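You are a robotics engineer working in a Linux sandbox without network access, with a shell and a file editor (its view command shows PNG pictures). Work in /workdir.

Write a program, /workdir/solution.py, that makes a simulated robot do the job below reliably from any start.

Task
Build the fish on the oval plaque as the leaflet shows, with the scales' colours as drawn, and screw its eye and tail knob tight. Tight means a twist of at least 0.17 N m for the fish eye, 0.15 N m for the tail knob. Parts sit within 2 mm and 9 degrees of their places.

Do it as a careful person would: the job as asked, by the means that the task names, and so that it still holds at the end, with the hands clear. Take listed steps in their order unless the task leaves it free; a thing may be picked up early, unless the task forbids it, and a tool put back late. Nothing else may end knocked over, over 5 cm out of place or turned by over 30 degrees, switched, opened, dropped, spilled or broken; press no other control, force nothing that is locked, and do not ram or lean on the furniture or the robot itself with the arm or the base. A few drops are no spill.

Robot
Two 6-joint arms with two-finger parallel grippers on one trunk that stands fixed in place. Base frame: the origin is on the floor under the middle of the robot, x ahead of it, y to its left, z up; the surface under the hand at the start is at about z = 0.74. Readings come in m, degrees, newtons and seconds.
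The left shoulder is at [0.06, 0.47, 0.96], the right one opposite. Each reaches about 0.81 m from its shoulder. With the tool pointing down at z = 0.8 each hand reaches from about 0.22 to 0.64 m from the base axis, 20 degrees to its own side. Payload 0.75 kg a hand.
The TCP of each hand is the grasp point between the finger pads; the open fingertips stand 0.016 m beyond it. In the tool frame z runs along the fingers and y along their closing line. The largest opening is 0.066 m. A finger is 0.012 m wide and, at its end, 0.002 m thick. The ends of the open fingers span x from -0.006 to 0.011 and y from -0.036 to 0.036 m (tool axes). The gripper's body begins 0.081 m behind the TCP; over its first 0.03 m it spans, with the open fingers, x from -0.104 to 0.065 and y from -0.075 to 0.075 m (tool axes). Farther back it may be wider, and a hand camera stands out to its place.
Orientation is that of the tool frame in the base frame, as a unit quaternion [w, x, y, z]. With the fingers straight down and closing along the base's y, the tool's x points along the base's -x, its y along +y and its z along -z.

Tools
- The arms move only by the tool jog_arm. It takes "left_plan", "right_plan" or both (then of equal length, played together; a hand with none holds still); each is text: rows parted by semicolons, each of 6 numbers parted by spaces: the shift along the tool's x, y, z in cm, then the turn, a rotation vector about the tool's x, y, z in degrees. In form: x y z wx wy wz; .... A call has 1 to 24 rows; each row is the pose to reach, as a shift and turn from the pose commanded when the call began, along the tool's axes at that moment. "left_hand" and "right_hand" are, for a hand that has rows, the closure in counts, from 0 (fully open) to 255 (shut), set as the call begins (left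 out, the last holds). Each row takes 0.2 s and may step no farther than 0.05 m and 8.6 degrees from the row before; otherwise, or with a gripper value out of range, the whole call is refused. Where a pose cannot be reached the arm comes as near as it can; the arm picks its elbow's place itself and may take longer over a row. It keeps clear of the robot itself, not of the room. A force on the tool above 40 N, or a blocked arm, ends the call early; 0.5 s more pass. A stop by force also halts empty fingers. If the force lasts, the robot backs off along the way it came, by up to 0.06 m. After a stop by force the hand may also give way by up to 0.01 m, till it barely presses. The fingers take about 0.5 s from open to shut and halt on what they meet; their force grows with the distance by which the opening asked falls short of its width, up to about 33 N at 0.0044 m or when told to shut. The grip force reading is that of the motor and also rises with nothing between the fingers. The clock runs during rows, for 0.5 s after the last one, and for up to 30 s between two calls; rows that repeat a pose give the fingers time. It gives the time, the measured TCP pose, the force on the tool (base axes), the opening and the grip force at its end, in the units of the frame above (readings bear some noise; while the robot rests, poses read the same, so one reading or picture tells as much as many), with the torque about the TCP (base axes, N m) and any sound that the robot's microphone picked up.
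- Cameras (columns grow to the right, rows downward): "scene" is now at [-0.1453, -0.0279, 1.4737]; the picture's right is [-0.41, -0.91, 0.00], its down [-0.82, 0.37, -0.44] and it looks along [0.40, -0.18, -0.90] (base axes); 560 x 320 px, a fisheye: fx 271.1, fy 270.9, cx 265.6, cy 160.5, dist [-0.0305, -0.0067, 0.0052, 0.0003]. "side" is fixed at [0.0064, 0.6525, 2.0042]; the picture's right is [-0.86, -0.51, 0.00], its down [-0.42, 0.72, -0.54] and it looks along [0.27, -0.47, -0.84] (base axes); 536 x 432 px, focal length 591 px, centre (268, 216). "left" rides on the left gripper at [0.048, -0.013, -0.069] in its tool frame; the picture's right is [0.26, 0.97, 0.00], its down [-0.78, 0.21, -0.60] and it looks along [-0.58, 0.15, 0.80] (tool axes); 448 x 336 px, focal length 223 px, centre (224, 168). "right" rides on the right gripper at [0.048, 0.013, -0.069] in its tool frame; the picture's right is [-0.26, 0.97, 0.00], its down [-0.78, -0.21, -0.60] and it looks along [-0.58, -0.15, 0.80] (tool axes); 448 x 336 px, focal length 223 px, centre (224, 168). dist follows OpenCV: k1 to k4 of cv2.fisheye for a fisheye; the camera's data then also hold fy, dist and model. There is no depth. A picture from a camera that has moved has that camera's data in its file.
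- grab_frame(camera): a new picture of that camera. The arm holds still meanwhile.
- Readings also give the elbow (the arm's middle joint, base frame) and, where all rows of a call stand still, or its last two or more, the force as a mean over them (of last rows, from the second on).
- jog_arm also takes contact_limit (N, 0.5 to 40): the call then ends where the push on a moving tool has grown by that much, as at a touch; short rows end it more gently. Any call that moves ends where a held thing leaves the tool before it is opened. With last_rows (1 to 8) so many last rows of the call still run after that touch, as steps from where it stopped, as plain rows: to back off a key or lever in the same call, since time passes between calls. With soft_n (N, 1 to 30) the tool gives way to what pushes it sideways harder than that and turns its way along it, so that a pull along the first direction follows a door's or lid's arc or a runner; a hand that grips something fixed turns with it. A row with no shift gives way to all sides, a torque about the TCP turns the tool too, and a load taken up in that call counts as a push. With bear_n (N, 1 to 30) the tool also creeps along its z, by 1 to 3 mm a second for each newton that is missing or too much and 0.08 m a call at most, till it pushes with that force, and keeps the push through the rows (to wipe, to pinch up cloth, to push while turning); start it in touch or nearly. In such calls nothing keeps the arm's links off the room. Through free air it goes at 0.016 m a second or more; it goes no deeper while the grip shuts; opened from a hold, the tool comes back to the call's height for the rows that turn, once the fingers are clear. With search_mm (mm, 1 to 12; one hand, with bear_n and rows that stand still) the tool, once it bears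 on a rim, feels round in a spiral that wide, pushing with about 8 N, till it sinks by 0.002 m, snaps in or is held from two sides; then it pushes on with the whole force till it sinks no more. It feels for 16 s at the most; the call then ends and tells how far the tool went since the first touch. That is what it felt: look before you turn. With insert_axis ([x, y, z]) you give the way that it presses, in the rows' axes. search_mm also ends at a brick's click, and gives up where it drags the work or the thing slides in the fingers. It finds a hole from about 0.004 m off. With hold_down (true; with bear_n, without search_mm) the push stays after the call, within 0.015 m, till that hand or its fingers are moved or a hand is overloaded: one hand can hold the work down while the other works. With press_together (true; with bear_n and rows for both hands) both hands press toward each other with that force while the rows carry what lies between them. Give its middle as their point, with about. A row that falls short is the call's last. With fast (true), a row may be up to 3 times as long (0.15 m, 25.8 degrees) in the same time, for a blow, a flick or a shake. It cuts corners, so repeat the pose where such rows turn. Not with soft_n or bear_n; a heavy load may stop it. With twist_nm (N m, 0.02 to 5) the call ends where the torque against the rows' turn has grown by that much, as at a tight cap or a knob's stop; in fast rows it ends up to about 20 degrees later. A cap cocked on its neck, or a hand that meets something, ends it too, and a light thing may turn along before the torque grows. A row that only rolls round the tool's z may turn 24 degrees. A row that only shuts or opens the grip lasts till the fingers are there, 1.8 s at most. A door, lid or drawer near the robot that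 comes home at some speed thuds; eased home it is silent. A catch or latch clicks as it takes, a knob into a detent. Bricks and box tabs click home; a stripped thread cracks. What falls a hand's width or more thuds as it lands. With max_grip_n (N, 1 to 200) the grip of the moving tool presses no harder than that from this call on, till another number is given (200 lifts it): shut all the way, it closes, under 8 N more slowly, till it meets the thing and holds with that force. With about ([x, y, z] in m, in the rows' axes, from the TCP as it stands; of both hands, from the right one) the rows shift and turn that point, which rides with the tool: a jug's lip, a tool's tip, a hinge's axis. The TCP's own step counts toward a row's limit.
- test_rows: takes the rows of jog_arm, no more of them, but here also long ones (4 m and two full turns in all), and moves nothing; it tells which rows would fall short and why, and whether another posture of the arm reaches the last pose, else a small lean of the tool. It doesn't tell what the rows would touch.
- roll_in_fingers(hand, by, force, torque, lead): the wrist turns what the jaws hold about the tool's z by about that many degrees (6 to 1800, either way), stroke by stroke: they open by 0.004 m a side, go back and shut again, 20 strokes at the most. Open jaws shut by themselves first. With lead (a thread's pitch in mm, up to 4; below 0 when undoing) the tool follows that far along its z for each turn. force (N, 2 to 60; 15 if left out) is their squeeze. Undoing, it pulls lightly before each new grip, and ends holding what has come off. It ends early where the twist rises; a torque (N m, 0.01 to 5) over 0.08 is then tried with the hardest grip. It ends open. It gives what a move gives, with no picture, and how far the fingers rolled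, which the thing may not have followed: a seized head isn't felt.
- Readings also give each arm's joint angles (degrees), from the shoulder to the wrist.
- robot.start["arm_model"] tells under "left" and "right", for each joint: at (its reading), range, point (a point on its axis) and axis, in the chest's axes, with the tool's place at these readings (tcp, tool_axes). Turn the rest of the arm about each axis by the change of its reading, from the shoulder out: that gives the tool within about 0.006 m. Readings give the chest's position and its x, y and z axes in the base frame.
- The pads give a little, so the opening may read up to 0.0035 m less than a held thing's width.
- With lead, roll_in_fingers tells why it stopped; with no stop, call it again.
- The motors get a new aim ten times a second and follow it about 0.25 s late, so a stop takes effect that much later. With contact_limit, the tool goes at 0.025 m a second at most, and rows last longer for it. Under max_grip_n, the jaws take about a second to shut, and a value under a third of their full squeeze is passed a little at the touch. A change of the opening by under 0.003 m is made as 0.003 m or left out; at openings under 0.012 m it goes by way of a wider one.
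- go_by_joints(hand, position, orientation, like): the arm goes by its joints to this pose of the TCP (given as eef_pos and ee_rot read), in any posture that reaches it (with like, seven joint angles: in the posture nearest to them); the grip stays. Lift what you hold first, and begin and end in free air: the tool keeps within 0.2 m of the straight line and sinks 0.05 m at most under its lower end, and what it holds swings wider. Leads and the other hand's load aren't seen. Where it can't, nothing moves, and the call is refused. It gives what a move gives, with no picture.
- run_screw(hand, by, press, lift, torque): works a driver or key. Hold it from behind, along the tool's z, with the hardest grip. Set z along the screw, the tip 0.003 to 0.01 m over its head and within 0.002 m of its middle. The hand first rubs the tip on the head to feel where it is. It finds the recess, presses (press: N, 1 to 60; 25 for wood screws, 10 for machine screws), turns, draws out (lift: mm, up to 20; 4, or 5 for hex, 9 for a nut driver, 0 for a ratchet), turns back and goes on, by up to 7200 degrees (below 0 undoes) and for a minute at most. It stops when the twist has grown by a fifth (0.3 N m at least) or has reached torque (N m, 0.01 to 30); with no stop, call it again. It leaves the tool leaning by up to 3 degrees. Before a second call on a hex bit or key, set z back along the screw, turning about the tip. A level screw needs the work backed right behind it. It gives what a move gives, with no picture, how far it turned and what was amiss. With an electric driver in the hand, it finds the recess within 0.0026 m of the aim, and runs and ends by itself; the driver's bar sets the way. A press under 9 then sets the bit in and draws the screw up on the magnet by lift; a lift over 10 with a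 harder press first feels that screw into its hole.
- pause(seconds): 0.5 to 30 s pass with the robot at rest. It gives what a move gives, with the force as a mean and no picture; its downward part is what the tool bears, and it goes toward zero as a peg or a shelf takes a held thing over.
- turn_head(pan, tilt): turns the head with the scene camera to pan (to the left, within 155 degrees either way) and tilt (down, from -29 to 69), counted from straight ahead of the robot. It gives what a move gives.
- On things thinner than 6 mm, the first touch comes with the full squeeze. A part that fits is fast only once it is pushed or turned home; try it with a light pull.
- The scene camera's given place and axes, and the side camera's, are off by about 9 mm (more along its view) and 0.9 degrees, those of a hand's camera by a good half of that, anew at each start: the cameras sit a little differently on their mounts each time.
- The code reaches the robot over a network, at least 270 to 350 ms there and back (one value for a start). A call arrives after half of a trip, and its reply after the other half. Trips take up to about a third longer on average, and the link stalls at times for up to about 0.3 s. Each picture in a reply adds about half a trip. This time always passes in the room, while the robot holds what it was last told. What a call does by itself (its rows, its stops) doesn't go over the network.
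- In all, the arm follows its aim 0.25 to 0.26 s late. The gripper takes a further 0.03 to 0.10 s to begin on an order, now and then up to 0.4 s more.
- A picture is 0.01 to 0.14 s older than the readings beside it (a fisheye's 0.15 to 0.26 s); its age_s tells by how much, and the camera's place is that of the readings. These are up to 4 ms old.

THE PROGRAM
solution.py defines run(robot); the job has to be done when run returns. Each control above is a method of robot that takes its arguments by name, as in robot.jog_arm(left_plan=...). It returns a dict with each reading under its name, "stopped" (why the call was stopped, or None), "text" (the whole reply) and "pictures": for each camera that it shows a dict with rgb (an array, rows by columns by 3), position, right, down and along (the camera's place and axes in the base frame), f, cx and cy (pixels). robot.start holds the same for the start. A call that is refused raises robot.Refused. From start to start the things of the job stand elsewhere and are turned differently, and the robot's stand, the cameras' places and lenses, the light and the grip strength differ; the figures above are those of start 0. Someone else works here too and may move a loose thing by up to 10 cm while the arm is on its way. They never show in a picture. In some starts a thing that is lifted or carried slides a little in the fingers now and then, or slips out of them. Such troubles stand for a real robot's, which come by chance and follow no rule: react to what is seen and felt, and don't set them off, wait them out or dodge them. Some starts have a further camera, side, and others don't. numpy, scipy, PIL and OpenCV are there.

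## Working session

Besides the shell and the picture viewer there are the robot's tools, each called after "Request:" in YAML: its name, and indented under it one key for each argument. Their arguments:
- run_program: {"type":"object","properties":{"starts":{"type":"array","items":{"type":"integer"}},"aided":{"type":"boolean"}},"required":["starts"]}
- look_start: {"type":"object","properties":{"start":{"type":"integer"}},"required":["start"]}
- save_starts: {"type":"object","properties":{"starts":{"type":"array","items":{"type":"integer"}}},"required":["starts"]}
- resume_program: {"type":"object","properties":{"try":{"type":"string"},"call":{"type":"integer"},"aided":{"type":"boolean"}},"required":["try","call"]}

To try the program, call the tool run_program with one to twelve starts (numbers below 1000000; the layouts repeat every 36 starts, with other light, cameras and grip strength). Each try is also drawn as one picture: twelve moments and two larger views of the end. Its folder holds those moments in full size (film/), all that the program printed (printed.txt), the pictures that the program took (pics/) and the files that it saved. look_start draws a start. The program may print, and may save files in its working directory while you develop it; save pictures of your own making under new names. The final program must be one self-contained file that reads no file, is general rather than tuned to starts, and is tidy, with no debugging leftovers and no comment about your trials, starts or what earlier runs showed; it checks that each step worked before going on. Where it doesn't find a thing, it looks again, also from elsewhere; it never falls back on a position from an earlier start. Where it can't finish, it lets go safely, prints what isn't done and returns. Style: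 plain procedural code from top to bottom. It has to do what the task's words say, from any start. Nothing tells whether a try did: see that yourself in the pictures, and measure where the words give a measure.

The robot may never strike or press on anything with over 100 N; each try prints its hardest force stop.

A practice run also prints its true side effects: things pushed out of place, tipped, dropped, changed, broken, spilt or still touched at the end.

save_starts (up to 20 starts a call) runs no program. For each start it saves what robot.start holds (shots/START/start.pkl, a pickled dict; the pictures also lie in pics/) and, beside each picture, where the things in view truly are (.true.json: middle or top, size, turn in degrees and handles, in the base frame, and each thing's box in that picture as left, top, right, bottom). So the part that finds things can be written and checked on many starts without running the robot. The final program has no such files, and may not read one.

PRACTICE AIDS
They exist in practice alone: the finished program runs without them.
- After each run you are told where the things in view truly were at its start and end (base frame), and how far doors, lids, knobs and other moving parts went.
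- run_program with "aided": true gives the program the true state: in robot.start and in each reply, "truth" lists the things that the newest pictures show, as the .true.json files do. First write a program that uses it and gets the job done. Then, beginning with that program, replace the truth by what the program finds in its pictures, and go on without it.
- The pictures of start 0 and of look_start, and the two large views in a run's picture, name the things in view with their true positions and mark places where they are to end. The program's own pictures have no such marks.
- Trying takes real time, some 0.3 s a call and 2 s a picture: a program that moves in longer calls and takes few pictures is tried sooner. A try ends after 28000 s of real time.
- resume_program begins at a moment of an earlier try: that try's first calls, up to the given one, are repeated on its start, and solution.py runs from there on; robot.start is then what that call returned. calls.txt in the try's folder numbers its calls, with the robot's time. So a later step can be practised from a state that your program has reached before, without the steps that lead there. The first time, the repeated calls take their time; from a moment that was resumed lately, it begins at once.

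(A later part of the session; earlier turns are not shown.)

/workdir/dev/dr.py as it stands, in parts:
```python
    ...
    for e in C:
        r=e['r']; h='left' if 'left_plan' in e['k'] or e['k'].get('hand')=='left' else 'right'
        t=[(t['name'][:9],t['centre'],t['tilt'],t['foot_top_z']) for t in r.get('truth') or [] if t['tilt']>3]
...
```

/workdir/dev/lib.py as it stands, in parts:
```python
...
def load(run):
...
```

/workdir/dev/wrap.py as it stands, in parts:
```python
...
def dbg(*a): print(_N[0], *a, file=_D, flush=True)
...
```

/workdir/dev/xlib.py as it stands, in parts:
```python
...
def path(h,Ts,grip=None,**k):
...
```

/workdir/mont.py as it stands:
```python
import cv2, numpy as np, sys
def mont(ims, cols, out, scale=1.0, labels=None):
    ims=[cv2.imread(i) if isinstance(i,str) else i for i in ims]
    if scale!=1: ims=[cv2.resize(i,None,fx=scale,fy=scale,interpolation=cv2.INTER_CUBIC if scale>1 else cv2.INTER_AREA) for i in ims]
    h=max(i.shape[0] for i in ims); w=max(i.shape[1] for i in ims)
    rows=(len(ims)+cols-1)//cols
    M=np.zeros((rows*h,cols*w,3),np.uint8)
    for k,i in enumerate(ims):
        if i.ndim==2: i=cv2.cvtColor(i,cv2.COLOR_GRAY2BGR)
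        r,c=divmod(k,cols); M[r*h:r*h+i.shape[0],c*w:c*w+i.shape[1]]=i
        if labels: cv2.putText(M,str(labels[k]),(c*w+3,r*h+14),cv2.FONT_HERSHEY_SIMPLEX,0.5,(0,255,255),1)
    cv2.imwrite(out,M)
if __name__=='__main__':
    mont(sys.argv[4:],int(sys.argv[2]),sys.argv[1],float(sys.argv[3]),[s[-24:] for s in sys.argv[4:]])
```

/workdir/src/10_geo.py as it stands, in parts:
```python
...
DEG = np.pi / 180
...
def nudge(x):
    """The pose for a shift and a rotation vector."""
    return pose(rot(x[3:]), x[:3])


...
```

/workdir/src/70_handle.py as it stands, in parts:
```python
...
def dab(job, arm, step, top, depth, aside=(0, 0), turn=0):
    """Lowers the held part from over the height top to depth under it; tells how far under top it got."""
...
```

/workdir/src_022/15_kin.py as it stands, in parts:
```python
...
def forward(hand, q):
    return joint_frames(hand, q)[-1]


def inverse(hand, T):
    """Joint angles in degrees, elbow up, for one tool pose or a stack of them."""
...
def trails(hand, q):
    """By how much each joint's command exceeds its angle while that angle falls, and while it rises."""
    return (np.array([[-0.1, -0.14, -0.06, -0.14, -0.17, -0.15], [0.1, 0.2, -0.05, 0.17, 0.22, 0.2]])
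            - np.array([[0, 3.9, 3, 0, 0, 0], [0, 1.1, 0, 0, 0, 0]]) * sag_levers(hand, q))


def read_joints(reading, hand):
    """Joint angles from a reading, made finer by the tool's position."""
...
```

```bash
cd /workdir && cat src/15_kin.py; cat dev/wrap.py; cat dev/zz.py; python3 dev/zz.py 024_start54 392 432 right | cut -c1-150
```

```text
# ---------------------------------------------------------------- the arms' kinematics

SHOULDER = {"left": np.array([0.06, 0.47, 0.96]), "right": np.array([0.06, -0.47, 0.96])}
JOINT_SIGNS = {"left": np.array([-1, 1, 1, -1, 1, -1]), "right": np.ones(6)}
JOINT_AXES = np.eye(3)[[2, 1, 1, 2, 1, 2]]
LINKS = np.array([[0, 0, 0], [0.05955, 0, 0.3], [0, 0, 0.3], [0, 0, 0], [0, 0, 0], [0, 0, 0.2]])


def joint_frames(hand, q):
    frames = [pose(p=SHOULDER[hand])]
    for axis, link, angle in zip(JOINT_AXES, LINKS, q):
        frames.append(frames[-1] @ pose(rot(axis * angle * DEG)) @ pose(p=link))
    return frames


def forward(hand, q):
    return joint_frames(hand, q)[-1]


def inverse(hand, T):
    """Joint angles in degrees, elbow up, for one tool pose or a stack of them."""
    x, y, z = np.moveaxis(T[..., :3, 3] - LINKS[5, 2] * T[..., :3, 2] - SHOULDER[hand], -1, 0)
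    upper, fore, span = norm(LINKS[1]), norm(LINKS[2]), np.sqrt(x * x + y * y + z * z)
    crook = np.arctan2(LINKS[1, 0], LINKS[1, 2])
    bend = np.arccos(np.clip((span ** 2 - upper ** 2 - fore ** 2) / (2 * upper * fore), -1, 1))
    pan = np.arctan2(y, x)
    lean = np.arctan2(np.hypot(x, y), z) - np.arctan2(fore * np.sin(bend), upper + fore * np.cos(bend))
    forearm = Rotation.from_euler("ZY", np.c_[pan.ravel(), (lean + bend).ravel()]).as_matrix()
    W = np.swapaxes(forearm, 1, 2).reshape(T[..., :3, :3].shape) @ T[..., :3, :3]
    wrist = [np.arctan2(W[..., 1, 2], W[..., 0, 2]), np.arccos(np.clip(W[..., 2, 2], -1, 1)),
             np.arctan2(W[..., 2, 1], -W[..., 2, 0])]
    return np.stack([pan, lean - crook, bend + crook] + wrist, -1) / DEG


def sag_levers(hand, q):
    """The lever of the hand's weight about each joint."""
    frames = joint_frames(hand, q)
    mass = apply(frames[-1], [0, 0, -0.1])
    return np.array([-np.cross(F[:3, :3] @ axis, mass - F[:3, 3])[2] for F, axis in zip(frames, JOINT_AXES)])


def trails(hand, q):
    """By how much each joint's command exceeds its angle while that angle falls, and while it rises."""
    return (np.array([[-0.1, -0.14, -0.06, -0.14, -0.17, -0.15], [0.1, 0.2, -0.05, 0.17, 0.22, 0.2]])
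            - np.array([[0, 3.9, 3, 0, 0, 0], [0, 1.1, 0, 0, 0, 0]]) * sag_levers(hand, q))


def read_joints(reading, hand):
    """Joint angles from a reading, made finer by the tool's position."""
    q = np.delete(reading[hand + "_joint angles"], 2) * JOINT_SIGNS[hand]
    frames = joint_frames(hand, q)
    tcp = frames[-1][:3, 3]
    J = np.array([np.cross(F[:3, :3] @ axis, tcp - F[:3, 3]) for F, axis in zip(frames, JOINT_AXES)]).T
    return q + np.linalg.pinv(J) @ (np.array(reading[hand + "_eef_pos"]) - tcp) / DEG



# ---- development logging
import pickle as _pk, time as _tm, traceback as _tb, copy as _cp
np.set_printoptions(suppress=True, linewidth=200, precision=2)
U = np.array([1e3, 1e3, 1e3, 1 / DEG, 1 / DEG, 1 / DEG])
_F = open('log.bin', 'wb'); _N = [0]; _TR = [None]; _D = open('dbg.txt', 'w')
def dbg(*a): print(_N[0], *a, file=_D, flush=True)
def rec(**k): _pk.dump(dict(k, n=_N[0]), _F); _F.flush()
_ask = ask
def ask(job, control, **arguments):
    _N[0] += 1
    try: r = _ask(job, control, **arguments)
    except job.robot.Refused as e:
        dbg('REFUSED', control, e, arguments); raise
    if r.get('truth'): _TR[0] = r['truth']
    if r['stopped']: dbg('STOPPED', control, r['stopped'])
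    rec(what='call', name=control, k=arguments, r={k: v for k, v in r.items() if k != 'pictures'}, before={h: a.command for h, a in job.arms.items()})
    return r
_look = look
def look(job, arm):
    v = _look(job, arm); v.n = _N[0]
    rec(what='view', view=dict(vars(v), rgb=v.rgb.astype('u1'), free=None), C=camera_pose(job.known, v))
    return v
_fit = fit_shape
def fit_shape(view, shape, T0, spread, levels, start=None, free=None):
    f = _fit(view, shape, T0, spread, levels, start, free)
    who = _tb.extract_stack(limit=2)[0].name
    if who not in ('find_parts', 'ways_to_lie', 'identify', '<listcomp>', 'plaque_guesses'):
        name = [k.name for k in LOOSE_KINDS + [PLAQUE] if k.shape is shape]
        rec(what='fit', who=who, view=view.n, kind=name and name[0], T0=T0, spread=spread, fit=f and dict(vars(f)))
        dbg('  fit', who, view.n, name and name[0], f and '%.2f strain %.1f x %s' % (f.score, f.strain, f.x * U))
    return f
def snapshot(job, name):
    _pk.dump(dict(known=job.known, arms=job.arms, table=job.table, steps=job.steps, lost=job.lost, leaflet=job.leaflet, plaque=job.plaque, parts=job.parts, fitted=job.fitted, n=_N[0]), open(name, 'wb'))
def truth_of(job, part, T=None):
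    if not _TR[0]: return None
    T = part.T if T is None else T
    off = {'scale': -5.3, 'fin': -13.7, 'tail': 25, 'plaque': 12}.get(part.kind.name, 0)
    c = [t for t in _TR[0] if part.kind.name in t['name'] and (part.kind is not SCALE or part.colour in t['name'])]
    t = min(c, key=lambda t: norm(np.array(t['centre'][:2]) - T[:2, 3]), default=None)
    if t is None or norm(np.array(t['centre'][:2]) - T[:2, 3]) > .04: return None
    return (pose(rot_z(t['yaw']), t['centre'][:2] + [t['foot_top_z'][0]]) @ shift(off * MM, 0, 0))[:3, 3] * 1e3, t['yaw'], t['tilt'], t['foot_top_z']
_run = run
def run(robot):
    t = _tm.time()
    try: _run(robot)
    finally: print('real %.0f s, cpu %.0f s' % (_tm.time() - t, _tm.process_time()))
exec(open('/workdir/dev/lib.py').read())
f=open('/workdir/runs/'+sys.argv[1]+'/log.bin','rb'); a,b,h=int(sys.argv[2]),int(sys.argv[3]),sys.argv[4]
while 1:
    e=pickle.load(f)
    if e['n']>b: break
    if e['what']=='call' and e['n']>=a:
        r=e['r']
        if 'time' in r: print(e['n'],e['name'][:4],r['time'],np.array(r[h+'_eef_pos'])*1e3,'w',r[h+'_width'],'g',r[h+'_gripper_force'],'F',r[h+'_wrist_force'],e['k'].get(h+'_hand'),'tilt %.0f'%(180-tilt_of(forward(h,read_joints(r,h)))))
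392 jog_ 722.5 [339.  -79.8 831.3] w 0.0659 g 0.0 F [-0.8, 0.6, -5.9] None tilt 5
393 jog_ 726.0 [303.7   2.5 803.4] w 0.0659 g 0.2 F [0.2, 0.0, 2.3] 0 tilt 4
395 jog_ 728.1 [303.8   2.2 778.2] w 0.0359 g 0.2 F [-2.6, -4.9, 2.1] 117 tilt 5
397 jog_ 730.1 [303.9   2.6 761.5] w 0.0359 g 0.1 F [0.5, 1.0, 2.7] 117 tilt 5
399 jog_ 732.2 [303.6   3.7 762.2] w 0.0359 g 0.1 F [2.5, 4.9, -4.7] 117 tilt 5
401 jog_ 734.3 [304.8   3.  766.1] w 0.0359 g 0.2 F [8.2, 13.8, -3.9] 117 tilt 4
403 jog_ 736.1 [306.    2.2 766.3] w 0.0359 g 0.0 F [7.1, 11.6, -4.5] 117 tilt 4
405 jog_ 737.9 [305.9   1.8 765.1] w 0.0359 g 0.0 F [6.3, 14.4, -3.9] 117 tilt 4
407 jog_ 739.7 [306.3   4.2 770.9] w 0.0359 g 0.0 F [-1.9, -4.1, -3.0] 117 tilt 4
408 jog_ 741.3 [304.4   2.8 785. ] w 0.0359 g 0.0 F [0.6, 1.2, -5.5] None tilt 5
409 jog_ 743.4 [303.3   2.4 830.5] w 0.0359 g 0.0 F [0.7, -0.2, -5.1] None tilt 6
410 jog_ 745.6 [293.4 -18.6 921.1] w 0.0659 g 0.1 F [1.0, 1.5, 3.0] 0 tilt 4
412 jog_ 749.4 [303.6  10.1 817. ] w 0.0659 g 0.0 F [1.2, 1.8, 2.6] 0 tilt 4
414 jog_ 751.6 [302.9   9.6 830.8] w 0.0659 g 0.0 F [0.4, 0.8, -5.5] None tilt 5
415 jog_ 756.5 [307.4  -8.9 815.9] w 0.0659 g 0.1 F [0.7, 1.4, 1.7] 0 tilt 4
417 jog_ 766.4 [307.1  -8.3 831.1] w 0.0659 g 0.1 F [-0.4, 2.1, -5.3] None tilt 5
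418 jog_ 768.7 [306.4  -1.2 803.6] w 0.0659 g 0.0 F [1.0, 2.3, 3.5] 0 tilt 4
420 jog_ 770.9 [305.1  -2.4 779.9] w 0.0359 g 0.1 F [1.2, 2.3, 3.2] 117 tilt 4
422 jog_ 772.9 [304.9  -3.1 763.5] w 0.0359 g 0.0 F [-0.3, 0.3, 3.2] 117 tilt 4
424 jog_ 774.9 [306.   -0.7 766.8] w 0.0359 g 0.2 F [0.1, -0.9, -4.7] 117 tilt 4
426 jog_ 777.0 [306.3  -0.7 767.1] w 0.0359 g 0.1 F [4.7, 8.1, -5.1] 117 tilt 4
428 jog_ 779.1 [305.7  -1.1 767.8] w 0.0359 g 0.1 F [3.9, 5.7, -4.8] 117 tilt 4
430 jog_ 780.9 [305.6  -1.4 767.9] w 0.0359 g 0.0 F [7.7, 12.6, -4.3] 117 tilt 4
432 jog_ 782.8 [304.8  -2.6 766.3] w 0.0359 g 0.2 F [7.9, 12.2, -4.3] 117 tilt 4
```

```bash
cd /workdir && cat dev/lib.py | head -40; cat > dev/tr.py <<'E'
exec(open('/workdir/dev/lib.py').read())
import glob
out={}
for d in sorted(glob.glob('/workdir/runs/%s_start*'%sys.argv[1])):
    if not os.path.isdir(d): continue
    f=open(d+'/log.bin','rb'); rows=[]; prev=None
    while 1:
        try: e=pickle.load(f)
        except EOFError: break
        if e['what']!='call' or 'time' not in e['r']: continue
        r=e['r']
        if e['name']=='jog_arm' and prev is not None and not r['stopped']:
            h='left' if 'left_plan' in e['k'] else 'right'
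            R=np.array([[float(v) for v in s.split()] for s in e['k'][h+'_plan'].split(';')])/np.repeat([100,1/DEG],3)
            C=np.array([inverse(h,e['before'][h])]+[inverse(h,e['before'][h]@nudge(x)) for x in R])
            q0,q1=read_joints(prev,h),read_joints(r,h)
            rows.append(dict(n=e['n'],h=h,C=C,q0=q0,q1=q1,F=r[h+'_wrist_force'],w=r[h+'_width'],g=r[h+'_gripper_force']))
        prev=r
    out[d.split('/')[-1]]=rows
pickle.dump(out,open('/tmp/tr.pkl','wb'))
E
python3 dev/tr.py 024; cat > dev/tr2.py <<'E'
exec(open('/workdir/dev/lib.py').read())
D=pickle.load(open('/tmp/tr.pkl','rb'))
for run,rows in D.items():
  for h in ('right','left'):
    res=[[[] for j in range(6)] for s in range(2)]
    for r in rows:
        if r['h']!=h or r['g']>5: continue
        C=r['C']; t=trails(h,r['q1'])
        for j in range(6):
            d=C[-1,j]-C[max(0,len(C)-3),j]; m=r['q1'][j]-r['q0'][j]
            if abs(d)>0.7 and abs(m)>0.3:
                s=int(d>0); res[s][j].append(C[-1,j]-r['q1'][j]-t[s,j])
    print(run[4:].ljust(8),h[0],' | '.join(' '.join('%5.2f'%np.median(x) if x else '  -  ' for x in rs) for rs in res),' sd',' '.join('%.2f'%np.std(res[s][j]) for j in (1,2) for s in (0,1)))
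E
python3 dev/tr2.py
```

```text
import sys,os,glob,pickle,time,json; sys.path.insert(0,'/workdir')
os.environ['OMP_NUM_THREADS']='1'; os.environ['OPENBLAS_NUM_THREADS']='1'
for f in sorted(glob.glob('/workdir/src/*.py')): exec(compile(open(f).read(),f,'exec'))
from mont import mont
np.set_printoptions(suppress=True,linewidth=200,precision=2)
U=np.array([1e3,1e3,1e3,1/DEG,1/DEG,1/DEG])
def mkview(p): return Record(rgb=p['rgb'].astype('f4'),f=p['f'],centre=np.array([p['cx'],p['cy']])-.5,softness=.6,C=from_axes([p['right'],p['down'],p['along']],p['position']))
def show(view,shape,T,size=200):
    u=project(view,apply(T,shape.points)); c=(u.min(0)+u.max(0))/2; r=max((u.max(0)-u.min(0)).max()/2+8,10); r=min(r,260); z=size/(2*r); corner=c-r
    im=cv2.warpAffine(view.rgb,np.array([[z,0,(.5-corner[0])*z-.5],[0,z,(.5-corner[1])*z-.5]]),(size,size),flags=cv2.INTER_CUBIC).clip(0,255).astype('u1')[...,::-1].copy()
    l=paint(view,shape,T,corner,(size,size),z); e=(l!=np.roll(l,1,0))|(l!=np.roll(l,1,1)); o=im.copy(); o[e]=o[e]*.4+np.array([255,0,255])*.6
    return np.vstack([im,o])
def load(run):
    L=pickle.load(open('/workdir/runs/'+run+'/log.pkl','rb')); out=[]
    for h in HANDS:
        p=L[0]['r']['pictures'][h]; X=inv(forward(h,read_joints(L[0]['r'],h)))@mkview(p).C; vs=[]
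        for i,e in enumerate(L):
            if h in e['r'].get('pictures',{}):
                v=mkview(e['r']['pictures'][h]); v.width=e['last'][h+'_width']; v.tag=e['tag']; v.i=i; v.hand=h; v.q=inverse(h,v.C@inv(X)); v.truth=e['r'].get('truth'); v.run=run
                if e['last'][h+'_joint angles'][5]>0: vs.append(v)
        M=fit_mount([v for v in vs if v.width>.065],X)
        for v in vs: v.mount=M; v.free=~finger_mask(v,M); v.C=forward(h,v.q)@M
        out+=vs
    return out
KINDS={k.name:k for k in LOOSE_KINDS+[PLAQUE]}
def stream(run):
    f=open(glob.glob('/workdir/runs/'+run+'/log.bin')[0],'rb'); L=[]
    while 1:
        try: L.append(pickle.load(f))
        except (EOFError,pickle.UnpicklingError): break
    V={}
    for e in L:
        if e['what']=='view':
            v=Record(**e['view']); v.rgb=v.rgb.astype('f4'); v.C=e['C']; v.free=~finger_mask(v,v.mount); V[v.n]=v
    return L,V
def bgr(v): return v.rgb.clip(0,255).astype('u1')[...,::-1].copy()
def overlay(v,shape,T,im=None,col=(255,0,255)):
    im=bgr(v) if im is None else im; l=paint(v,shape,T); e=(l!=np.roll(l,1,0))|(l!=np.roll(l,1,1)); im[e]=im[e]*.4+np.array(col)*.6; return im
def cached(pat='*',half=None):
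    fs=sorted(glob.glob('/workdir/cache/'+pat+'.pkl'))
start14  r -0.08 -0.15 -0.12  0.02  0.17  0.07 | -0.08 -0.04 -0.25 -0.11  0.02  0.17  sd 0.24 0.29 0.44 0.48
start14  l -0.13 -0.06  0.08  0.01 -0.02  0.24 |  0.14  0.01  0.06 -0.20 -0.04  0.00  sd 0.20 0.17 0.29 0.24
start2   r -0.08 -0.02  0.11  0.14 -0.20 -0.15 |  0.01  0.10  0.15 -0.31 -0.13 -0.08  sd 0.14 0.17 0.22 0.30
start2   l  0.05  0.02  0.08 -0.14 -0.00  0.03 |  0.05  0.06 -0.08 -0.11 -0.17 -0.07  sd 0.15 0.15 0.19 0.22
start20  r -0.09  0.03 -0.01 -0.04  0.03 -0.05 |   -    0.00 -0.04 -0.02 -0.01 -0.05  sd 0.22 0.20 0.26 0.33
start20  l -0.10  0.07 -0.04  0.06  0.06 -0.12 |  0.02  0.11 -0.12 -0.22 -0.09  0.01  sd 0.14 0.16 0.31 0.34
start27  r  0.08 -0.01  0.09  0.03 -0.04  0.01 |   -    0.03  0.03   -    0.08  0.20  sd 0.15 0.16 0.21 0.30
start27  l -0.45 -0.05  0.17   -   -0.09 -0.16 | -0.04  0.02  0.17 -0.02 -0.27 -0.14  sd 0.16 0.11 0.37 0.18
start40  r  0.17 -0.03 -0.05  0.01 -0.00 -0.16 |  0.03  0.02 -0.03  0.13  0.14  0.18  sd 0.17 0.83 0.26 0.83
start40  l  0.01  0.23 -0.42 -0.24 -0.04  0.25 |  0.19  0.30 -0.21 -0.05 -0.09  0.22  sd 0.39 0.66 0.68 0.74
start41  r -0.09 -0.01 -0.01 -0.01 -0.03 -0.15 |  0.00  0.07 -0.02  0.13 -0.12 -0.01  sd 0.13 0.51 0.18 0.34
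start41  l -0.14  0.05 -0.01 -0.17 -0.04 -0.11 | -0.00  0.07  0.06 -0.03  0.01 -0.05  sd 0.11 0.43 0.26 0.30
start46  r -0.08 -0.01  0.26 -0.02 -0.13 -0.15 |   -   -0.06  0.02  0.18 -0.10 -0.13  sd 0.14 0.13 0.22 0.21
start46  l   -    0.04  0.08 -0.12 -0.02 -0.17 |  0.00 -0.02  0.04 -0.16 -0.02 -0.11  sd 0.12 0.10 0.20 0.21
start52  r  0.03  0.06 -0.10  0.05 -0.05 -0.15 |  0.11  0.09 -0.05 -0.06  0.02  0.12  sd 0.13 0.17 0.23 0.29
start52  l -0.03  0.02  0.27   -   -0.10  0.00 | -0.17  0.07 -0.11 -0.06 -0.09 -0.13  sd 0.21 0.12 0.33 0.21
start53  r -0.05 -0.05 -0.11  0.19  0.01 -0.11 |  0.07  0.12  0.01 -0.00 -0.01  0.03  sd 0.11 0.16 0.24 0.35
start53  l -0.06  0.06  0.06 -0.09 -0.08 -0.13 |  0.02 -0.03  0.26   -   -0.00 -0.02  sd 0.21 0.13 0.39 0.17
start54  r -0.06 -0.92  0.21 -0.54 -0.17  0.06 |  0.22 -0.82  0.19  1.18 -0.19  0.29  sd 0.49 0.43 0.49 0.43
start54  l -0.09  0.12  0.06 -0.32 -0.12 -0.28 |  0.07  0.02  0.05 -0.06 -0.09 -0.00  sd 0.24 0.48 0.34 0.40
start55  r  0.07  0.08 -0.05  0.07  0.02 -0.25 |  0.07 -0.01  0.02 -0.05  0.09  0.14  sd 0.12 0.19 0.31 0.32
start55  l -0.03 -0.07 -0.11  0.04 -0.05   -   |  0.04  0.03  0.22 -0.06 -0.33 -0.04  sd 0.19 0.15 0.28 0.36
start9   r  0.05  0.11 -0.21 -0.02  0.01 -0.05 |  0.03  0.08 -0.04 -0.03  0.00  0.11  sd 0.13 0.16 0.21 0.40
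start9   l   -    0.01  0.15 -0.25 -0.15 -0.13 |  0.01 -0.04  0.38 -0.12 -0.05  0.20  sd 0.17 0.11 0.30 0.25
```

```bash
cd /workdir && cat > dev/tr3.py <<'E'
exec(open('/workdir/dev/lib.py').read())
D=pickle.load(open('/tmp/tr.pkl','rb'))
for run in sys.argv[1:]:
    o=[]
    for r in D[run]:
        if r['h']!='right' or r['g']>5: continue
        C=r['C']; t=trails('right',r['q1'])
        d=C[-1]-C[max(0,len(C)-3)]
        if abs(d[1])>0.7:
            tt=np.where(d<0,t[0],t[1]); e=forward('right',r['q1'])[:3,3]-forward('right',C[-1]-tt)[:3,3]
            o.append('%d%s%.0f'%(r['n'],'v' if d[1]>0 else '^',e[2]*1e3))
    print(run,' '.join(o[:150]))
E
python3 dev/tr3.py 024_start54 024_start14 024_start9; grep -a -E 'STOPPED|REFUSED' runs/024_start54/dbg.txt | cut -c1-250 | head
```

```text
024_start54 45v-0 46v2 48v1 50v-1 52^2 66^2 67^2 69^1 70v-1 72v-0 74v-1 76^12 91^1 92^1 94^0 95v2 97v1 99v1 115^-1 116^0 118^0 119v0 121v-0 123v1 129^2 130^1 131v-1 133v-1 135^2 136v-1 138^0 139v-0 141v-0 143v1 145^1 161^-1 162^0 164^-0 165v0 167v-0 169v1 183^-0 184^-3 186^-1 187v-2 188v1 192v-0 207^1 208^2 210^0 211v-3 213v1 215v-0 217^0 231^0 232^1 235v-1 236v-0 238v0 240v1 255^-1 256^0 258^0 259v1 261v-1 263v-1 265^2 279^-3 280^-2 300^-1 301v-0 303v0 305v-0 307^4 321^-1 322^-0 371v-5 375v-8 377^-6 378^-6 379v-5 381v-5 384v-7 386^-6 387v-7 389^-6 390v-5 392^-5 393v-7 395v-7 397v-8 399^-5 408^-6 409^-6 410v-5 412v-3 414^-6 415v-4 417^-5 418v-6 420v-6 422v-6 424^-4 433^-4 434^-4 435v-6 437v-6 440v-5 442^-5 443v-5 447v-5 449^-5 458^-5 459^-5 460v-5 462v-5 464^-6 465v-4 467^-6 468v-6 472v-5 474^-6 483^-7 484^-6 485v-3 487v-6 490v-4 492^-5 493v-5 495v-6 497v-2 499^4 501^-6 503^-6 508^-6 509^-4 510v-6 512v-5 514^-6 515v-5 517^-7 518v-6 520v-6 522v-5 524^-1 533^-6 534^-6 535v-5 537v-5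 539^-5
024_start14 45v1 46v1 48v0 50v-1 66^1 67^1 69^0 70v1 72v1 74v-0 89^-0 90^-3 92^0 94v0 96v1 98v1 104^1 105^1 106v-1 108v0 110^0 111v1 113^0 114v1 116v2 118v1 135^1 136^1 138^1 139v1 141v1 143v1 158^-0 159^1 161^1 162^1 182v0 184v2 186v2 204^1 205^1 208^1 229v1 231v2 233v3 235^0 239v-1 253^-2 254^1 256^0 257v0 279v1 281v3 283v2 287^-2 302^-0 303^1 306^2 325v0 327v1 329v1 343^-0 344^1 347v-0 349v2 351v2 357^-2 375^-1 376^-0 398v1 400v2 402v3 424^1 425^1 428^-0 468v-4 470v-3 472v-3 474^-4 476v-0 480^-3 483^-4 484^-1 485v-3 495v-3 497v-2 499v-2 517^-1 518^-3 520^-4 521^-3 541v-2 543v-1 545v-1 549v-1 564^-3 565^-2 567^-3 568^-2 588v-2 590v-2 592v-2 594^-2 596v-0 611^-2 612^-2 614^-3 615v-3 638v-4 640v-2 642v-1 653^-3 654^-1 655v-2 665v-2 667v-2 669v-1 686^-2 687^-3 689^-2 690^-2 712v-2 713v-3 717v-1 737^-3 738^-2 740^-3 762v-4 763v-3 765v-2 767v-1 773^-2 777v-3 778^2 779^-1 780^-2 781v-3 790v-3 791v-1 793v-1 795v-4 799^-1 815^-3 816^-3 818^-3 819^-2 820v-2 822v-2 824v-2 826^-2
024_start9 45v0 46v-0 48v1 50v-0 64^1 65^1 67^0 69v0 71v1 73v0 88^0 89^1 91^0 92v-0 94v-1 96v-0 112^-0 113^1 115^1 116v1 118v0 120v0 136^0 137^1 139^1 140v1 142v0 144v0 160^0 161^1 163^1 184v-1 185v0 187v-0 189v0 203^-0 204^0 206^-0 207v-1 208v-0 210v0 212v-0 214^1 228^0 229^0 231^-0 232v-0 234v-0 236v1 240^-3 242v-4 246^1 247^-0 248^0 249v-0 251v0 259v1 262v0 264^0 265v0 269v0 283^-1 284^0 286^-0 287v0 289v5 291v-2 307^-1 308^-0 310^-0 311v-1 312v0 314v0 316v1 331^-1 332^-0 334^0 335v-0 337v-0 339v1 353^-0 354^0 373^-0 374v-0 375v1 377v-1 379v0 385^1 387v0 414v-0 415v0 419v1 434^-1 435^-0 437^0 438v-0 439v-0 441v0 443v1 457^-1 458^-1 460^-1 461^1 479v-1 481v-3 483v-0 497^-1 498^1 500^-0 501^4 519v1 521v0 523v3 538^0 539^-0 541^-0 542^-0 596v-0 598v0 600v0 614^-1 615^-0 617^-0 619v1 621v0 623v0 630^1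 631^1 632v1 634v1 636^-0 637v1 639^0 640v1 642v0 644v1 655^-1 656^0 658^1 659v1 661v1 663^0 664v0 666^-0 667v1 669v1 671v1 687^-1 688^-1 690^-0
126 STOPPED jog_arm stopped in row 7 (right hand): the held thing left the tool; the commanded pose is now the measured one
331 STOPPED jog_arm stopped in row 6 (left hand): the held thing left the tool; the commanded pose is now the measured one
631 STOPPED jog_arm stopped in row 6 (left hand): the held thing left the tool; the commanded pose is now the measured one
1584 STOPPED jog_arm stopped in row 5 (right hand): the torque grew by the amount asked; the commanded pose is now the measured one
1641 STOPPED jog_arm stopped in row 22 (right hand): the torque grew by the amount asked; the commanded pose is now the measured one
1732 STOPPED jog_arm stopped in row 3 (right hand): the torque grew by the amount asked; the commanded pose is now the measured one
```

```bash
cd /workdir && cat > dev/ct.py <<'E'
import glob,re,sys
for f in sorted(sum((glob.glob('/workdir/runs/%s_start*/dbg.txt'%p) for p in sys.argv[1:]),[])):
    held=dab=name=None; slid=0
    for l in open(f,errors='ignore'):
        l=re.sub(r'\s+',' ',l).replace('[ ','[')
        if '=====' in l: name=l.split()[2]; slid=0
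        if ' SLID' in l: slid+=1
        if ' aim ' in l: held=l.split('held')[1]
        if ' dab ' in l: dab=re.findall(r'\[([^\]]*)\]',l); 
        if ' CATCH' in l: print(f.split('/')[-2][:3],f.split('/')[-2][9:],l.split()[0],name,'S%d'%slid,'held',held,'dab',dab[1].split()[2],dab[2].split()[-1],'->',' '.join(re.findall(r'\[([^\]]*)\]',l)[0].split()[:3]))
E
python3 dev/ct.py 01? 02?; grep -n "STUD" src/20_shapes.py; sed -n '/^def make_kind/,$p' src/20_shapes.py | head -90
```

```text
020 2 759 tail S0 held  [-2.3 -0.22 18.58]  dab 5.05 5.0 -> -0.3 0.16 3.5
020 3 728 tail S0 held  [1.01 -0.14 19.09]  dab 4.97 3.5 -> 0.44 0.06 3.79
020 3 804 eye S0 held  [0.42 -0.23 18.7 ]  dab 6. 5.4 -> 0.47 0.46 5.01
024 14 929 tail S0 held  [-0.17 0.13 17.75]  dab 4.74 9.4 -> -0.66 0.02 4.45
024 14 1008 eye S0 held  [-1.79 0.07 18.92]  dab 7.05 8.6 -> 0.38 0.04 6.35
024 2 655 tail S0 held  [-0.09 -0.05 19.56]  dab 6.71 2.6 -> 0.2 -0.58 4.56
024 2 774 eye S0 held  [0.59 -0.01 19.76]  dab 6.39 8.4 -> -0.24 -0.56 4.56
024 20 788 tail S0 held  [-1.03 -0.14 17.9 ]  dab 5.57 8.3 -> -0.04 -0.64 4.18
024 20 881 eye S0 held  [1.18 0.01 19.39]  dab 8.95 8.7 -> -0.16 -0.88 6.15
024 27 669 tail S0 held  [0.76 -0.27 18.82]  dab 5.88 2.7 -> 0.7 -0.26 2.44
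024 27 791 eye S1 held  [-1.12 -0.17 19.45]  dab 5.74 5.6 -> 1.06 -0.94 5.99
024 40 541 tail S1 held  [-3.95 -0.72 22.82]  dab 6.61 7.7 -> 6.2 -4.51 4.99
024 40 551 tail S2 held  [-4.41 -0.68 22.46]  dab 6.28 5.4 -> 5.35 -10.74 -2.57
024 40 560 tail S3 held  [-5.45 -1.8 20.98]  dab 5.45 2.8 -> 2.47 -5.28 -0.88
024 40 569 tail S4 held  [-2.88 -0.6 15.65]  dab 5.47 3.4 -> -1.66 -0.59 0.21
024 41 843 tail S0 held  [0.69 -0.3 19.3 ]  dab 4.5 3.3 -> 0.14 -0.8 3.25
024 41 932 eye S0 held  [-0.17 -0.26 18.48]  dab 5.3 6.6 -> 0.74 1.15 3.69
024 46 675 tail S0 held  [-0.79 -0.11 17.09]  dab 4.32 5.0 -> 0.8 0.27 2.18
024 46 757 eye S1 held  [1.39 -0.25 17.62]  dab 6.36 4.2 -> -0.23 -0.8 5.87
024 52 578 tail S0 held  [-0.23 -0.36 19.39]  dab 5.12 3.5 -> 0.21 0.77 2.27
024 52 661 eye S0 held  [1.3 -0.18 17.69]  dab 5.63 2.5 -> 0.39 0.93 3.77
024 53 640 tail S0 held  [0.17 0.04 19.61]  dab 8.34 8.7 -> -0.56 -0.31 3.96
024 53 741 eye S0 held  [0.95 -0.24 17.18]  dab 9.04 10.0 -> -0.38 2.36 8.86
024 53 750 eye S0 held  [0.43 -0.46 17.7 ]  dab 5.64 2.5 -> 1.07 -0.58 4.01
024 54 1572 tail S0 held  [3.37 -0.08 18.28]  dab 3.21 16.4 -> -1.24 0.24 1.93
024 54 1682 eye S1 held  [-1.63 -0.11 18.31]  dab 6.48 8.8 -> 1.36 -1.12 6.17
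024 55 555 tail S0 held  [-0.02 0.03 18.08]  dab 4.55 2.2 -> 0.08 0.36 1.67
024 55 632 eye S0 held  [1.49 -0.05 18.31]  dab 5.34 1.1 -> 0.26 -0.03 4.88
024 9 709 tail S0 held  [-0.77 0.14 18.47]  dab 5.23 3.4 -> -0.62 -0. 3.94
024 9 783 eye S0 held  [0.44 -0.15 17.94]  dab 7.03 11.8 -> -0.27 0.19 5.31
8:TAIL_STUD, TAIL_PIN = (-83, 0, 42.2), (-106.1, 0)
9:HEAD_STUD, HEAD_PIN = (93.1, 8.7, 48.5), (114.2, -8)
169:    for x, y, top in (TAIL_STUD, HEAD_STUD):
def make_kind(name, faces, outline, height, grip_width=0, tip_height=0, falls=(), grips=()):
    """grip_width is that of the knob or boss; tip_height is where the fingertips go on it.

    falls are the ways it may lie after a fall: the direction of its low side and its tilt.
    grips are further ways to hold it then: the middle, the closing line, the width and a cost.
    """
    shape, outline = make_shape(faces), outline * MM
    middle = np.r_[(outline.min(0) + outline.max(0)) / 2, 0.4 * height * MM]
    turns = [rot(rot_z(side)[:, 1] * tilt * DEG) for side, tilt in [(0, 0), *falls]]
    rests = [pose(R, np.r_[-(R @ middle)[:2], -(shape.points @ R[2]).min()]) for R in turns]
    return Record(name=name, shape=shape, outline=outline, area=cv2.contourArea(outline.astype(np.float32)),
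                  height=height * MM, grip_width=grip_width * MM, tip_height=tip_height * MM, rests=rests, grips=grips)


def scale_kind():
    rim, enamel = [mirrored(np.r_[[[27.1 - w, 7.75 - 0.6 * w]],
                                  polar(1, np.linspace(91, 180, 7)) * [19.45 - w, 19.3 - w] + [3.5, 0]]) for w in (0, 1.5)]
    ribs = [polar(np.array([11.1, 16.9]), 180 + 22.2 * k) + [3.5, 0] for k in range(-3, 4)]
    stem = np.r_[level(circle(6.25), 10.3, 0.135), level(circle(6.25), 20.4)]
    socket = circle(7, SOCKET_X, corners=8)
    faces = (face(4, square(4, SOCKET_X), 0) + face(6, socket, 0) + wall(5, socket, 0, 8) + face(3, rim, 8.4, 0.135)
             + wall(1, rim, 8.4, 10.3, 0.135) + face(2, rim, 10.3, 0.135) + face(3, enamel, 10.3, 0.135)
             + strokes(4, ribs, 0.4, 10.3, 0.135) + [(5, stem, True)] + face(6, circle(6.25), 20.4)
             + face(7, circle(4.85), 21))
    falls = [(0, 146), (60, 138), (-60, 138), (180, 140), (0, 180), (155, 39), (-155, 39)]
    return make_kind("scale", faces, rim, 21, 11.6, 14.5, falls,
                     all_round((4.5, 0, 8.75), rim, 0, 0.135) + all_round((SOCKET_X, 0, 1), socket, 5))


def fin_kind():
    outline = mirrored([(-23.7, 15.7), (-4, 17.6), (16, 14.6), (36, 7.55), (51.2, 0)])
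    lines = both_sides([[(11, 0), (47.3, 0)], [(11, 4), (36.5, 4.8)], [(11, 8), (25.5, 9.5)]])
    faces = (face(3, square(4), 0) + face(2, outline, 0)
             + wall(1, outline, 0, 4.3) + face(2, outline, 4.3) + strokes(3, lines, 0.3, 4.3)
             + turned(4, [(7.8, 4.3), (7.8, 17.4)]) + face(5, circle(7.8), 17.4) + face(6, circle(7.3), 17.8))
    pinches = [((x, y, 2.2), (0, 0, 1), 4, 0) for x, y in ((22, 7), (22, -7), (-18, 0))]
    return make_kind("fin", faces, outline, 18, 14.8, 7.5, [(0, 163), (90, 125), (-90, 125), (180, 139), (0, 180)],
                     [((-4, 0, 2.2), (0, 1, 0), 35, 0)] + pinches)


def tail_kind():
    outline = mirrored([(26.7, 10.8), (-4.9, 17.8), (-25.2, 38), (-49.2, 50.9), (-76.8, 57.8), (-66, 31.2),
                        (-53.2, 13.3), (-37, 0)])
    lines = both_sides([[(-14.9, 21.4), (-51.2, 47.9)], [(-16.8, 16.4), (-71.8, 54.4)],
                        [(-22.3, 13.5), (-64.7, 36.2)], [(-28.9, 9.2), (-56.4, 22)]])
    faces = (face(1, outline, 1) + face(2, outline, 4.7) + strokes(3, lines, 0.3, 4.7) + face(4, circle(3.4, -23.1), 4.7)
             + turned(5, [(10.55, 4.7), (10.55, 15.2)]) + face(6, circle(10.55), 15.2) + face(7, circle(10.4), 16)
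             + face(8, circle(2.85), 16))
    return make_kind("tail", faces, outline, 16, 21.5, 7.5)


def head_kind():
    outline = mirrored([(-38.6, 65.85), (-20.8, 62.3), (-0.8, 51.4), (19.2, 35.4), (35, 17.6), (44.8, 2.8)]) - [0, 9]
    t = np.linspace(-1, 1, 9)
    lines = [np.c_[12 * t * t - 34.55, 56.7 * t - 9], np.c_[10.25 * t * t - 27.6, 48.6 * t - 9],
             [(43.3, -11), (34, -16.4), (21.2, -26.8), (18.2, -34.6)]]
    faces = (wall(1, outline, 10.4, 13.8) + face(2, outline, 13.8) + strokes(3, lines, 0.4, 13.8)
             + turned(4, [(13.9, 13.8), (13.9, 21.2)]) + face(5, circle(13.9), 21.2) + face(6, circle(13.6), 22.1)
             + face(7, circle(3.3), 22.1))
    return make_kind("head", faces, outline, 22.1, 27.8, 16)


def knob_kind():
    faces = (face(5, circle(3), 0.7) + face(2, circle(10.2), 0.7)
             + turned(1, [(10.2, 0.7), (10.7, 1.2), (10.7, 12)]) + turned(2, [(10.25, 12), (9.2, 13)])
             + turned(3, [(8.8, 11.7), (7.87, 15.1)]) + turned(4, [(7.87, 15.1), (4, 17)]))
    return make_kind("tail knob", faces, circle(11.5), 17, 20, 3, [(0, 90), (0, 180)],
                     all_round((0, 0, 6), circle(10.2)))


def eye_kind():
    faces = (face(4, circle(3), 0.7) + face(2, circle(11.3), 0.7)
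             + turned(1, [(11.3, 0.7), (11.8, 1.2), (11.8, 11.4)]) + face(2, circle(11.8), 11.4)
             + turned(3, [(10.8, 12.1), (10.2, 14.6), (5.3, 17)]) + face(4, circle(5.42), 17.5))
    return make_kind("eye", faces, circle(11.8), 19, 22.4, 3, [(0, 90), (0, 180)],
                     all_round((0, 0, 6), circle(11.4)))


def oval(a, b):
    return circle(np.array([a, b]), OVAL_MIDDLE[0] / MM, 0, 96)


def rim_faces(inner_label):
    return face(1, oval(169.5, 119.4), PLAQUE_TOP) + face(inner_label, oval(168.7, 118.6), PLAQUE_TOP)


def peg_faces():
    faces = []
    pegs = [(square(1), x, y, PEG_TOP) for x, y, _ in SCALE_PEGS]
    pegs += [(square(1) @ rot_z(-turn)[:2, :2], x, y, PEG_TOP) for x, y, turn in FIN_PEGS]
```

```bash
cd /workdir && cat dev/ed.py && cat src/30_fit.py | sed -n '1,149p'
```

```text
import glob as _g
def _p(f): return '/workdir/'+f if '/' in f else _g.glob('/workdir/src/'+f+'*')[0]
def sub(f,a,b,n=1):
    f=_p(f); s=open(f).read(); assert a in s,(f,a); assert n==0 or s.count(a)==1,('many',f,a); open(f,'w').write(s.replace(a,b))
def subdef(f,name,new):
    import re
    f=_p(f); s=open(f).read(); m=re.search(r'^def %s\(.*?(?=^\S|\Z)'%name,s[:],re.S|re.M)
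    i=s.index('def %s('%name); m=re.search(r'\n\n\n(?=\S|\Z)|\Z',s[i:]); j=i+m.end()
    open(f,'w').write(s[:i]+(new.strip('\n')+'\n\n\n' if new.strip() else '')+s[j:])
# ---------------------------------------------------------------- fitting a shape to a picture

def project(view, points):
    return view.f * points[..., :2] / np.maximum(points[..., 2:], 0.01) + view.centre


def paint(view, shape, T, corner=0, size=None, zoom=1):
    """The shape's label at each pixel of a zoomed window of the view."""
    spots = np.round(((project(view, apply(T, shape.points)) - corner + 0.5) * zoom - 0.5) * 16).astype(np.int32)
    labels = np.zeros(view.rgb.shape[:2] if size is None else size[::-1], np.uint8)
    from_below = -T[:3, 2] @ T[:3, 3] < 0.008
    for label, span, hull in shape.faces[::-1 if from_below else 1]:
        cv2.fillPoly(labels, [cv2.convexHull(spots[span]) if hull else spots[span]], label, 8, 4)
    return labels


def blur(image, sigma):
    return cv2.GaussianBlur(image, (0, 0), sigma).reshape(image.shape)


def grow(mask, pixels):
    disc = cv2.getStructuringElement(cv2.MORPH_ELLIPSE, (2 * pixels + 1, 2 * pixels + 1))
    return cv2.dilate(mask.astype(np.uint8), disc) > 0


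def shrink(image, step):
    h, w = image.shape[0] // step, image.shape[1] // step
    return cv2.resize(image[:h * step, :w * step].astype(np.float32), (w, h), interpolation=cv2.INTER_AREA)


def detail(window, image):
    """The fine structure of an image at the window's usable pixels."""
    masked = image * window.mask
    return (blur(masked, window.fine)[window.used] / window.fine_sum
            - blur(masked, 3 * window.fine)[window.used] / window.wide_sum)


def open_window(view, shape, T, step, fine, free):
    """The picture round the shape, shrunk by step and smoothed by fine; None if too little shows."""
    clear = shrink(free, step) > 0.9
    usable = clear & grow(paint(view, shape, T, 0, clear.shape[::-1], 1 / step), int(2 + 3 * fine))
    if usable.sum() < 60:
        return None
    x, y, w, h = cv2.boundingRect(usable.astype(np.uint8))
    used = np.nonzero(usable[y:y + h, x:x + w])
    mask = usable[y:y + h, x:x + w, None].astype(np.float32)
    window = Record(corner=np.array([x, y]) * step, size=np.array([w, h]), step=step, fine=fine, used=used,
                    mask=mask, fine_sum=blur(mask, fine)[used], wide_sum=blur(mask, 3 * fine)[used])
    window.seen = detail(window, shrink(view.rgb, step)[y:y + h, x:x + w])
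    return window


def coverage(view, window, shape, T):
    """For each pixel of the window, the share that each label covers."""
    labels = paint(view, shape, T, window.corner, window.size * 4, 4 / window.step)
    shares = [cv2.resize(cv2.compare(labels, label + 1, cv2.CMP_EQ), window.size, interpolation=cv2.INTER_AREA)
              for label in range(shape.labels)]
    return np.dstack(shares).astype(np.float32) / 255


def drawn(view, window, image):
    return detail(window, blur(image, view.softness / window.step))


def local_mean(window, values):
    image = np.zeros(window.mask.shape, np.float32)
    image[window.used] = values.sum(1, keepdims=True)
    side = 2 * int(8 * window.fine) + 1
    return cv2.blur(cv2.blur(image, (side, side)), (side, side))[window.used][:, None]


def tint(window, basis, weights):
    """The labels' colours and the local glare that explain the window best, and what they leave."""
    weighted = basis.T * weights
    colours = np.linalg.solve(weighted @ basis + 1e-2 * np.eye(len(weighted)), weighted @ window.seen)
    model = basis @ colours
    floor = 0.1 * (model ** 2).sum(1).mean() + 1e-6
    glare = (local_mean(window, model * window.seen) + floor) / (local_mean(window, model ** 2) + floor)
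    glare = np.clip(glare, 0.3, 2.5)
    return colours.astype(np.float32), glare, window.seen - glare * model


def match(view, shape, T, free, step=1):
    """The share of the picture's detail round the shape that it explains as it is posed."""
    window = open_window(view, shape, T, step, 1.2, free)
    if window is None:
        return 0
    left = tint(window, drawn(view, window, coverage(view, window, shape, T)), 1)[2]
    return 1 - (left ** 2).sum() / ((window.seen ** 2).sum() + 1e-6)


def slide(view, shape, T, spread, step, free):
    """The pose after the shift across the view that matches best, within what its spread allows."""
    window = open_window(view, shape, T, step, 1, free)
    if window is None:
        return T
    to_pixels = np.c_[np.eye(2), -T[:2, 3] / T[2, 3]] @ T[:3, :3] * view.f / T[2, 3] / step
    doubt = to_pixels @ spread[:3, :3] @ to_pixels.T + np.eye(2)
    reach = int(min(3.5 * np.sqrt(doubt.max()), 40))
    mask, rgb = (shrink(free, step) > 0.9).astype(np.float32)[..., None], shrink(view.rgb, step)
    fine, wide = (blur(rgb * mask, sigma) / (blur(mask, sigma) + 1e-6) for sigma in (1, 3))
    (x, y), (w, h) = window.corner // step, window.size + 2 * reach
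    seen = np.pad((fine - wide) * mask, [(reach, reach), (reach, reach), (0, 0)])[y:y + h, x:x + w]
    patterns, sizes, _ = np.linalg.svd(drawn(view, window, coverage(view, window, shape, T)), full_matrices=False)
    stencil, explained = np.zeros(window.mask.shape[:2], np.float32), 0
    for pattern in patterns.T[sizes > 0.05]:
        stencil[window.used] = pattern
        explained += sum(cv2.matchTemplate(plane, stencil, cv2.TM_CCORR) ** 2 for plane in cv2.split(seen))
    total = cv2.matchTemplate((seen ** 2).sum(2) + 0.3, window.mask, cv2.TM_CCORR)
    shifts = np.mgrid[-reach:reach + 1, -reach:reach + 1].T
    merit = explained / total * np.exp(-(shifts @ np.linalg.inv(doubt) * shifts).sum(-1) / 40)
    return shift(*shifts.reshape(-1, 2)[merit.argmax()] * step * T[2, 3] / view.f, 0) @ T


def fit_shape(view, shape, T0, spread, levels, start=None, free=None):
    """Moves the shape from its expected pose T0 in the camera's frame till it matches the picture.

    spread is the covariance of that pose. The result holds the pose, the share of the picture's
    detail that it explains and the information that the picture gives; None if it is out of view.
    """
    free = view.free if free is None else free
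    x = gap(T0, slide(view, shape, T0, spread, min(levels[0][0], 2), free) if start is None else start)
    prior = np.linalg.inv(spread)
    for step, fine in levels:
        window = open_window(view, shape, T0 @ nudge(x), step, fine, free)
        if window is None:
            return None
        weights = np.ones(len(window.seen), np.float32)
        probes = step * fine * norm(T0[:3, 3]) / view.f * np.r_[1, 1, 1, np.ones(3) * 1.5 / shape.radius]
        for turn in range(8):
            basis = drawn(view, window, coverage(view, window, shape, T0 @ nudge(x)))
            colours, glare, left = tint(window, basis, weights)
            misfit = (left ** 2).sum(1)
            weights = 1 / (1 + misfit / (4 * misfit.mean() + 1e-6))
            if turn % 4 == 0:
                changes = [coverage(view, window, shape, T0 @ nudge(x + d))
                           - coverage(view, window, shape, T0 @ nudge(x - d)) for d in np.diag(probes)]
                slopes = np.array([(glare * drawn(view, window, c @ colours)).ravel() for c in changes])
                slopes = slopes / (2 * probes[:, None])
            weighted = slopes * np.repeat(weights, 3) / (40 * fine ** 2 * (weights * misfit).mean() + 1e-6)
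            information = weighted @ slopes.T
            change = np.linalg.solve(information + prior, weighted @ left.ravel() - prior @ x)
            x += change
            if np.abs(change / probes).max() < 0.1:
                break
    score = 1 - misfit.sum() / ((window.seen ** 2).sum() + 1e-6)
    return Record(T=T0 @ nudge(x), x=x, information=information, score=score, strain=x @ prior @ x)
```

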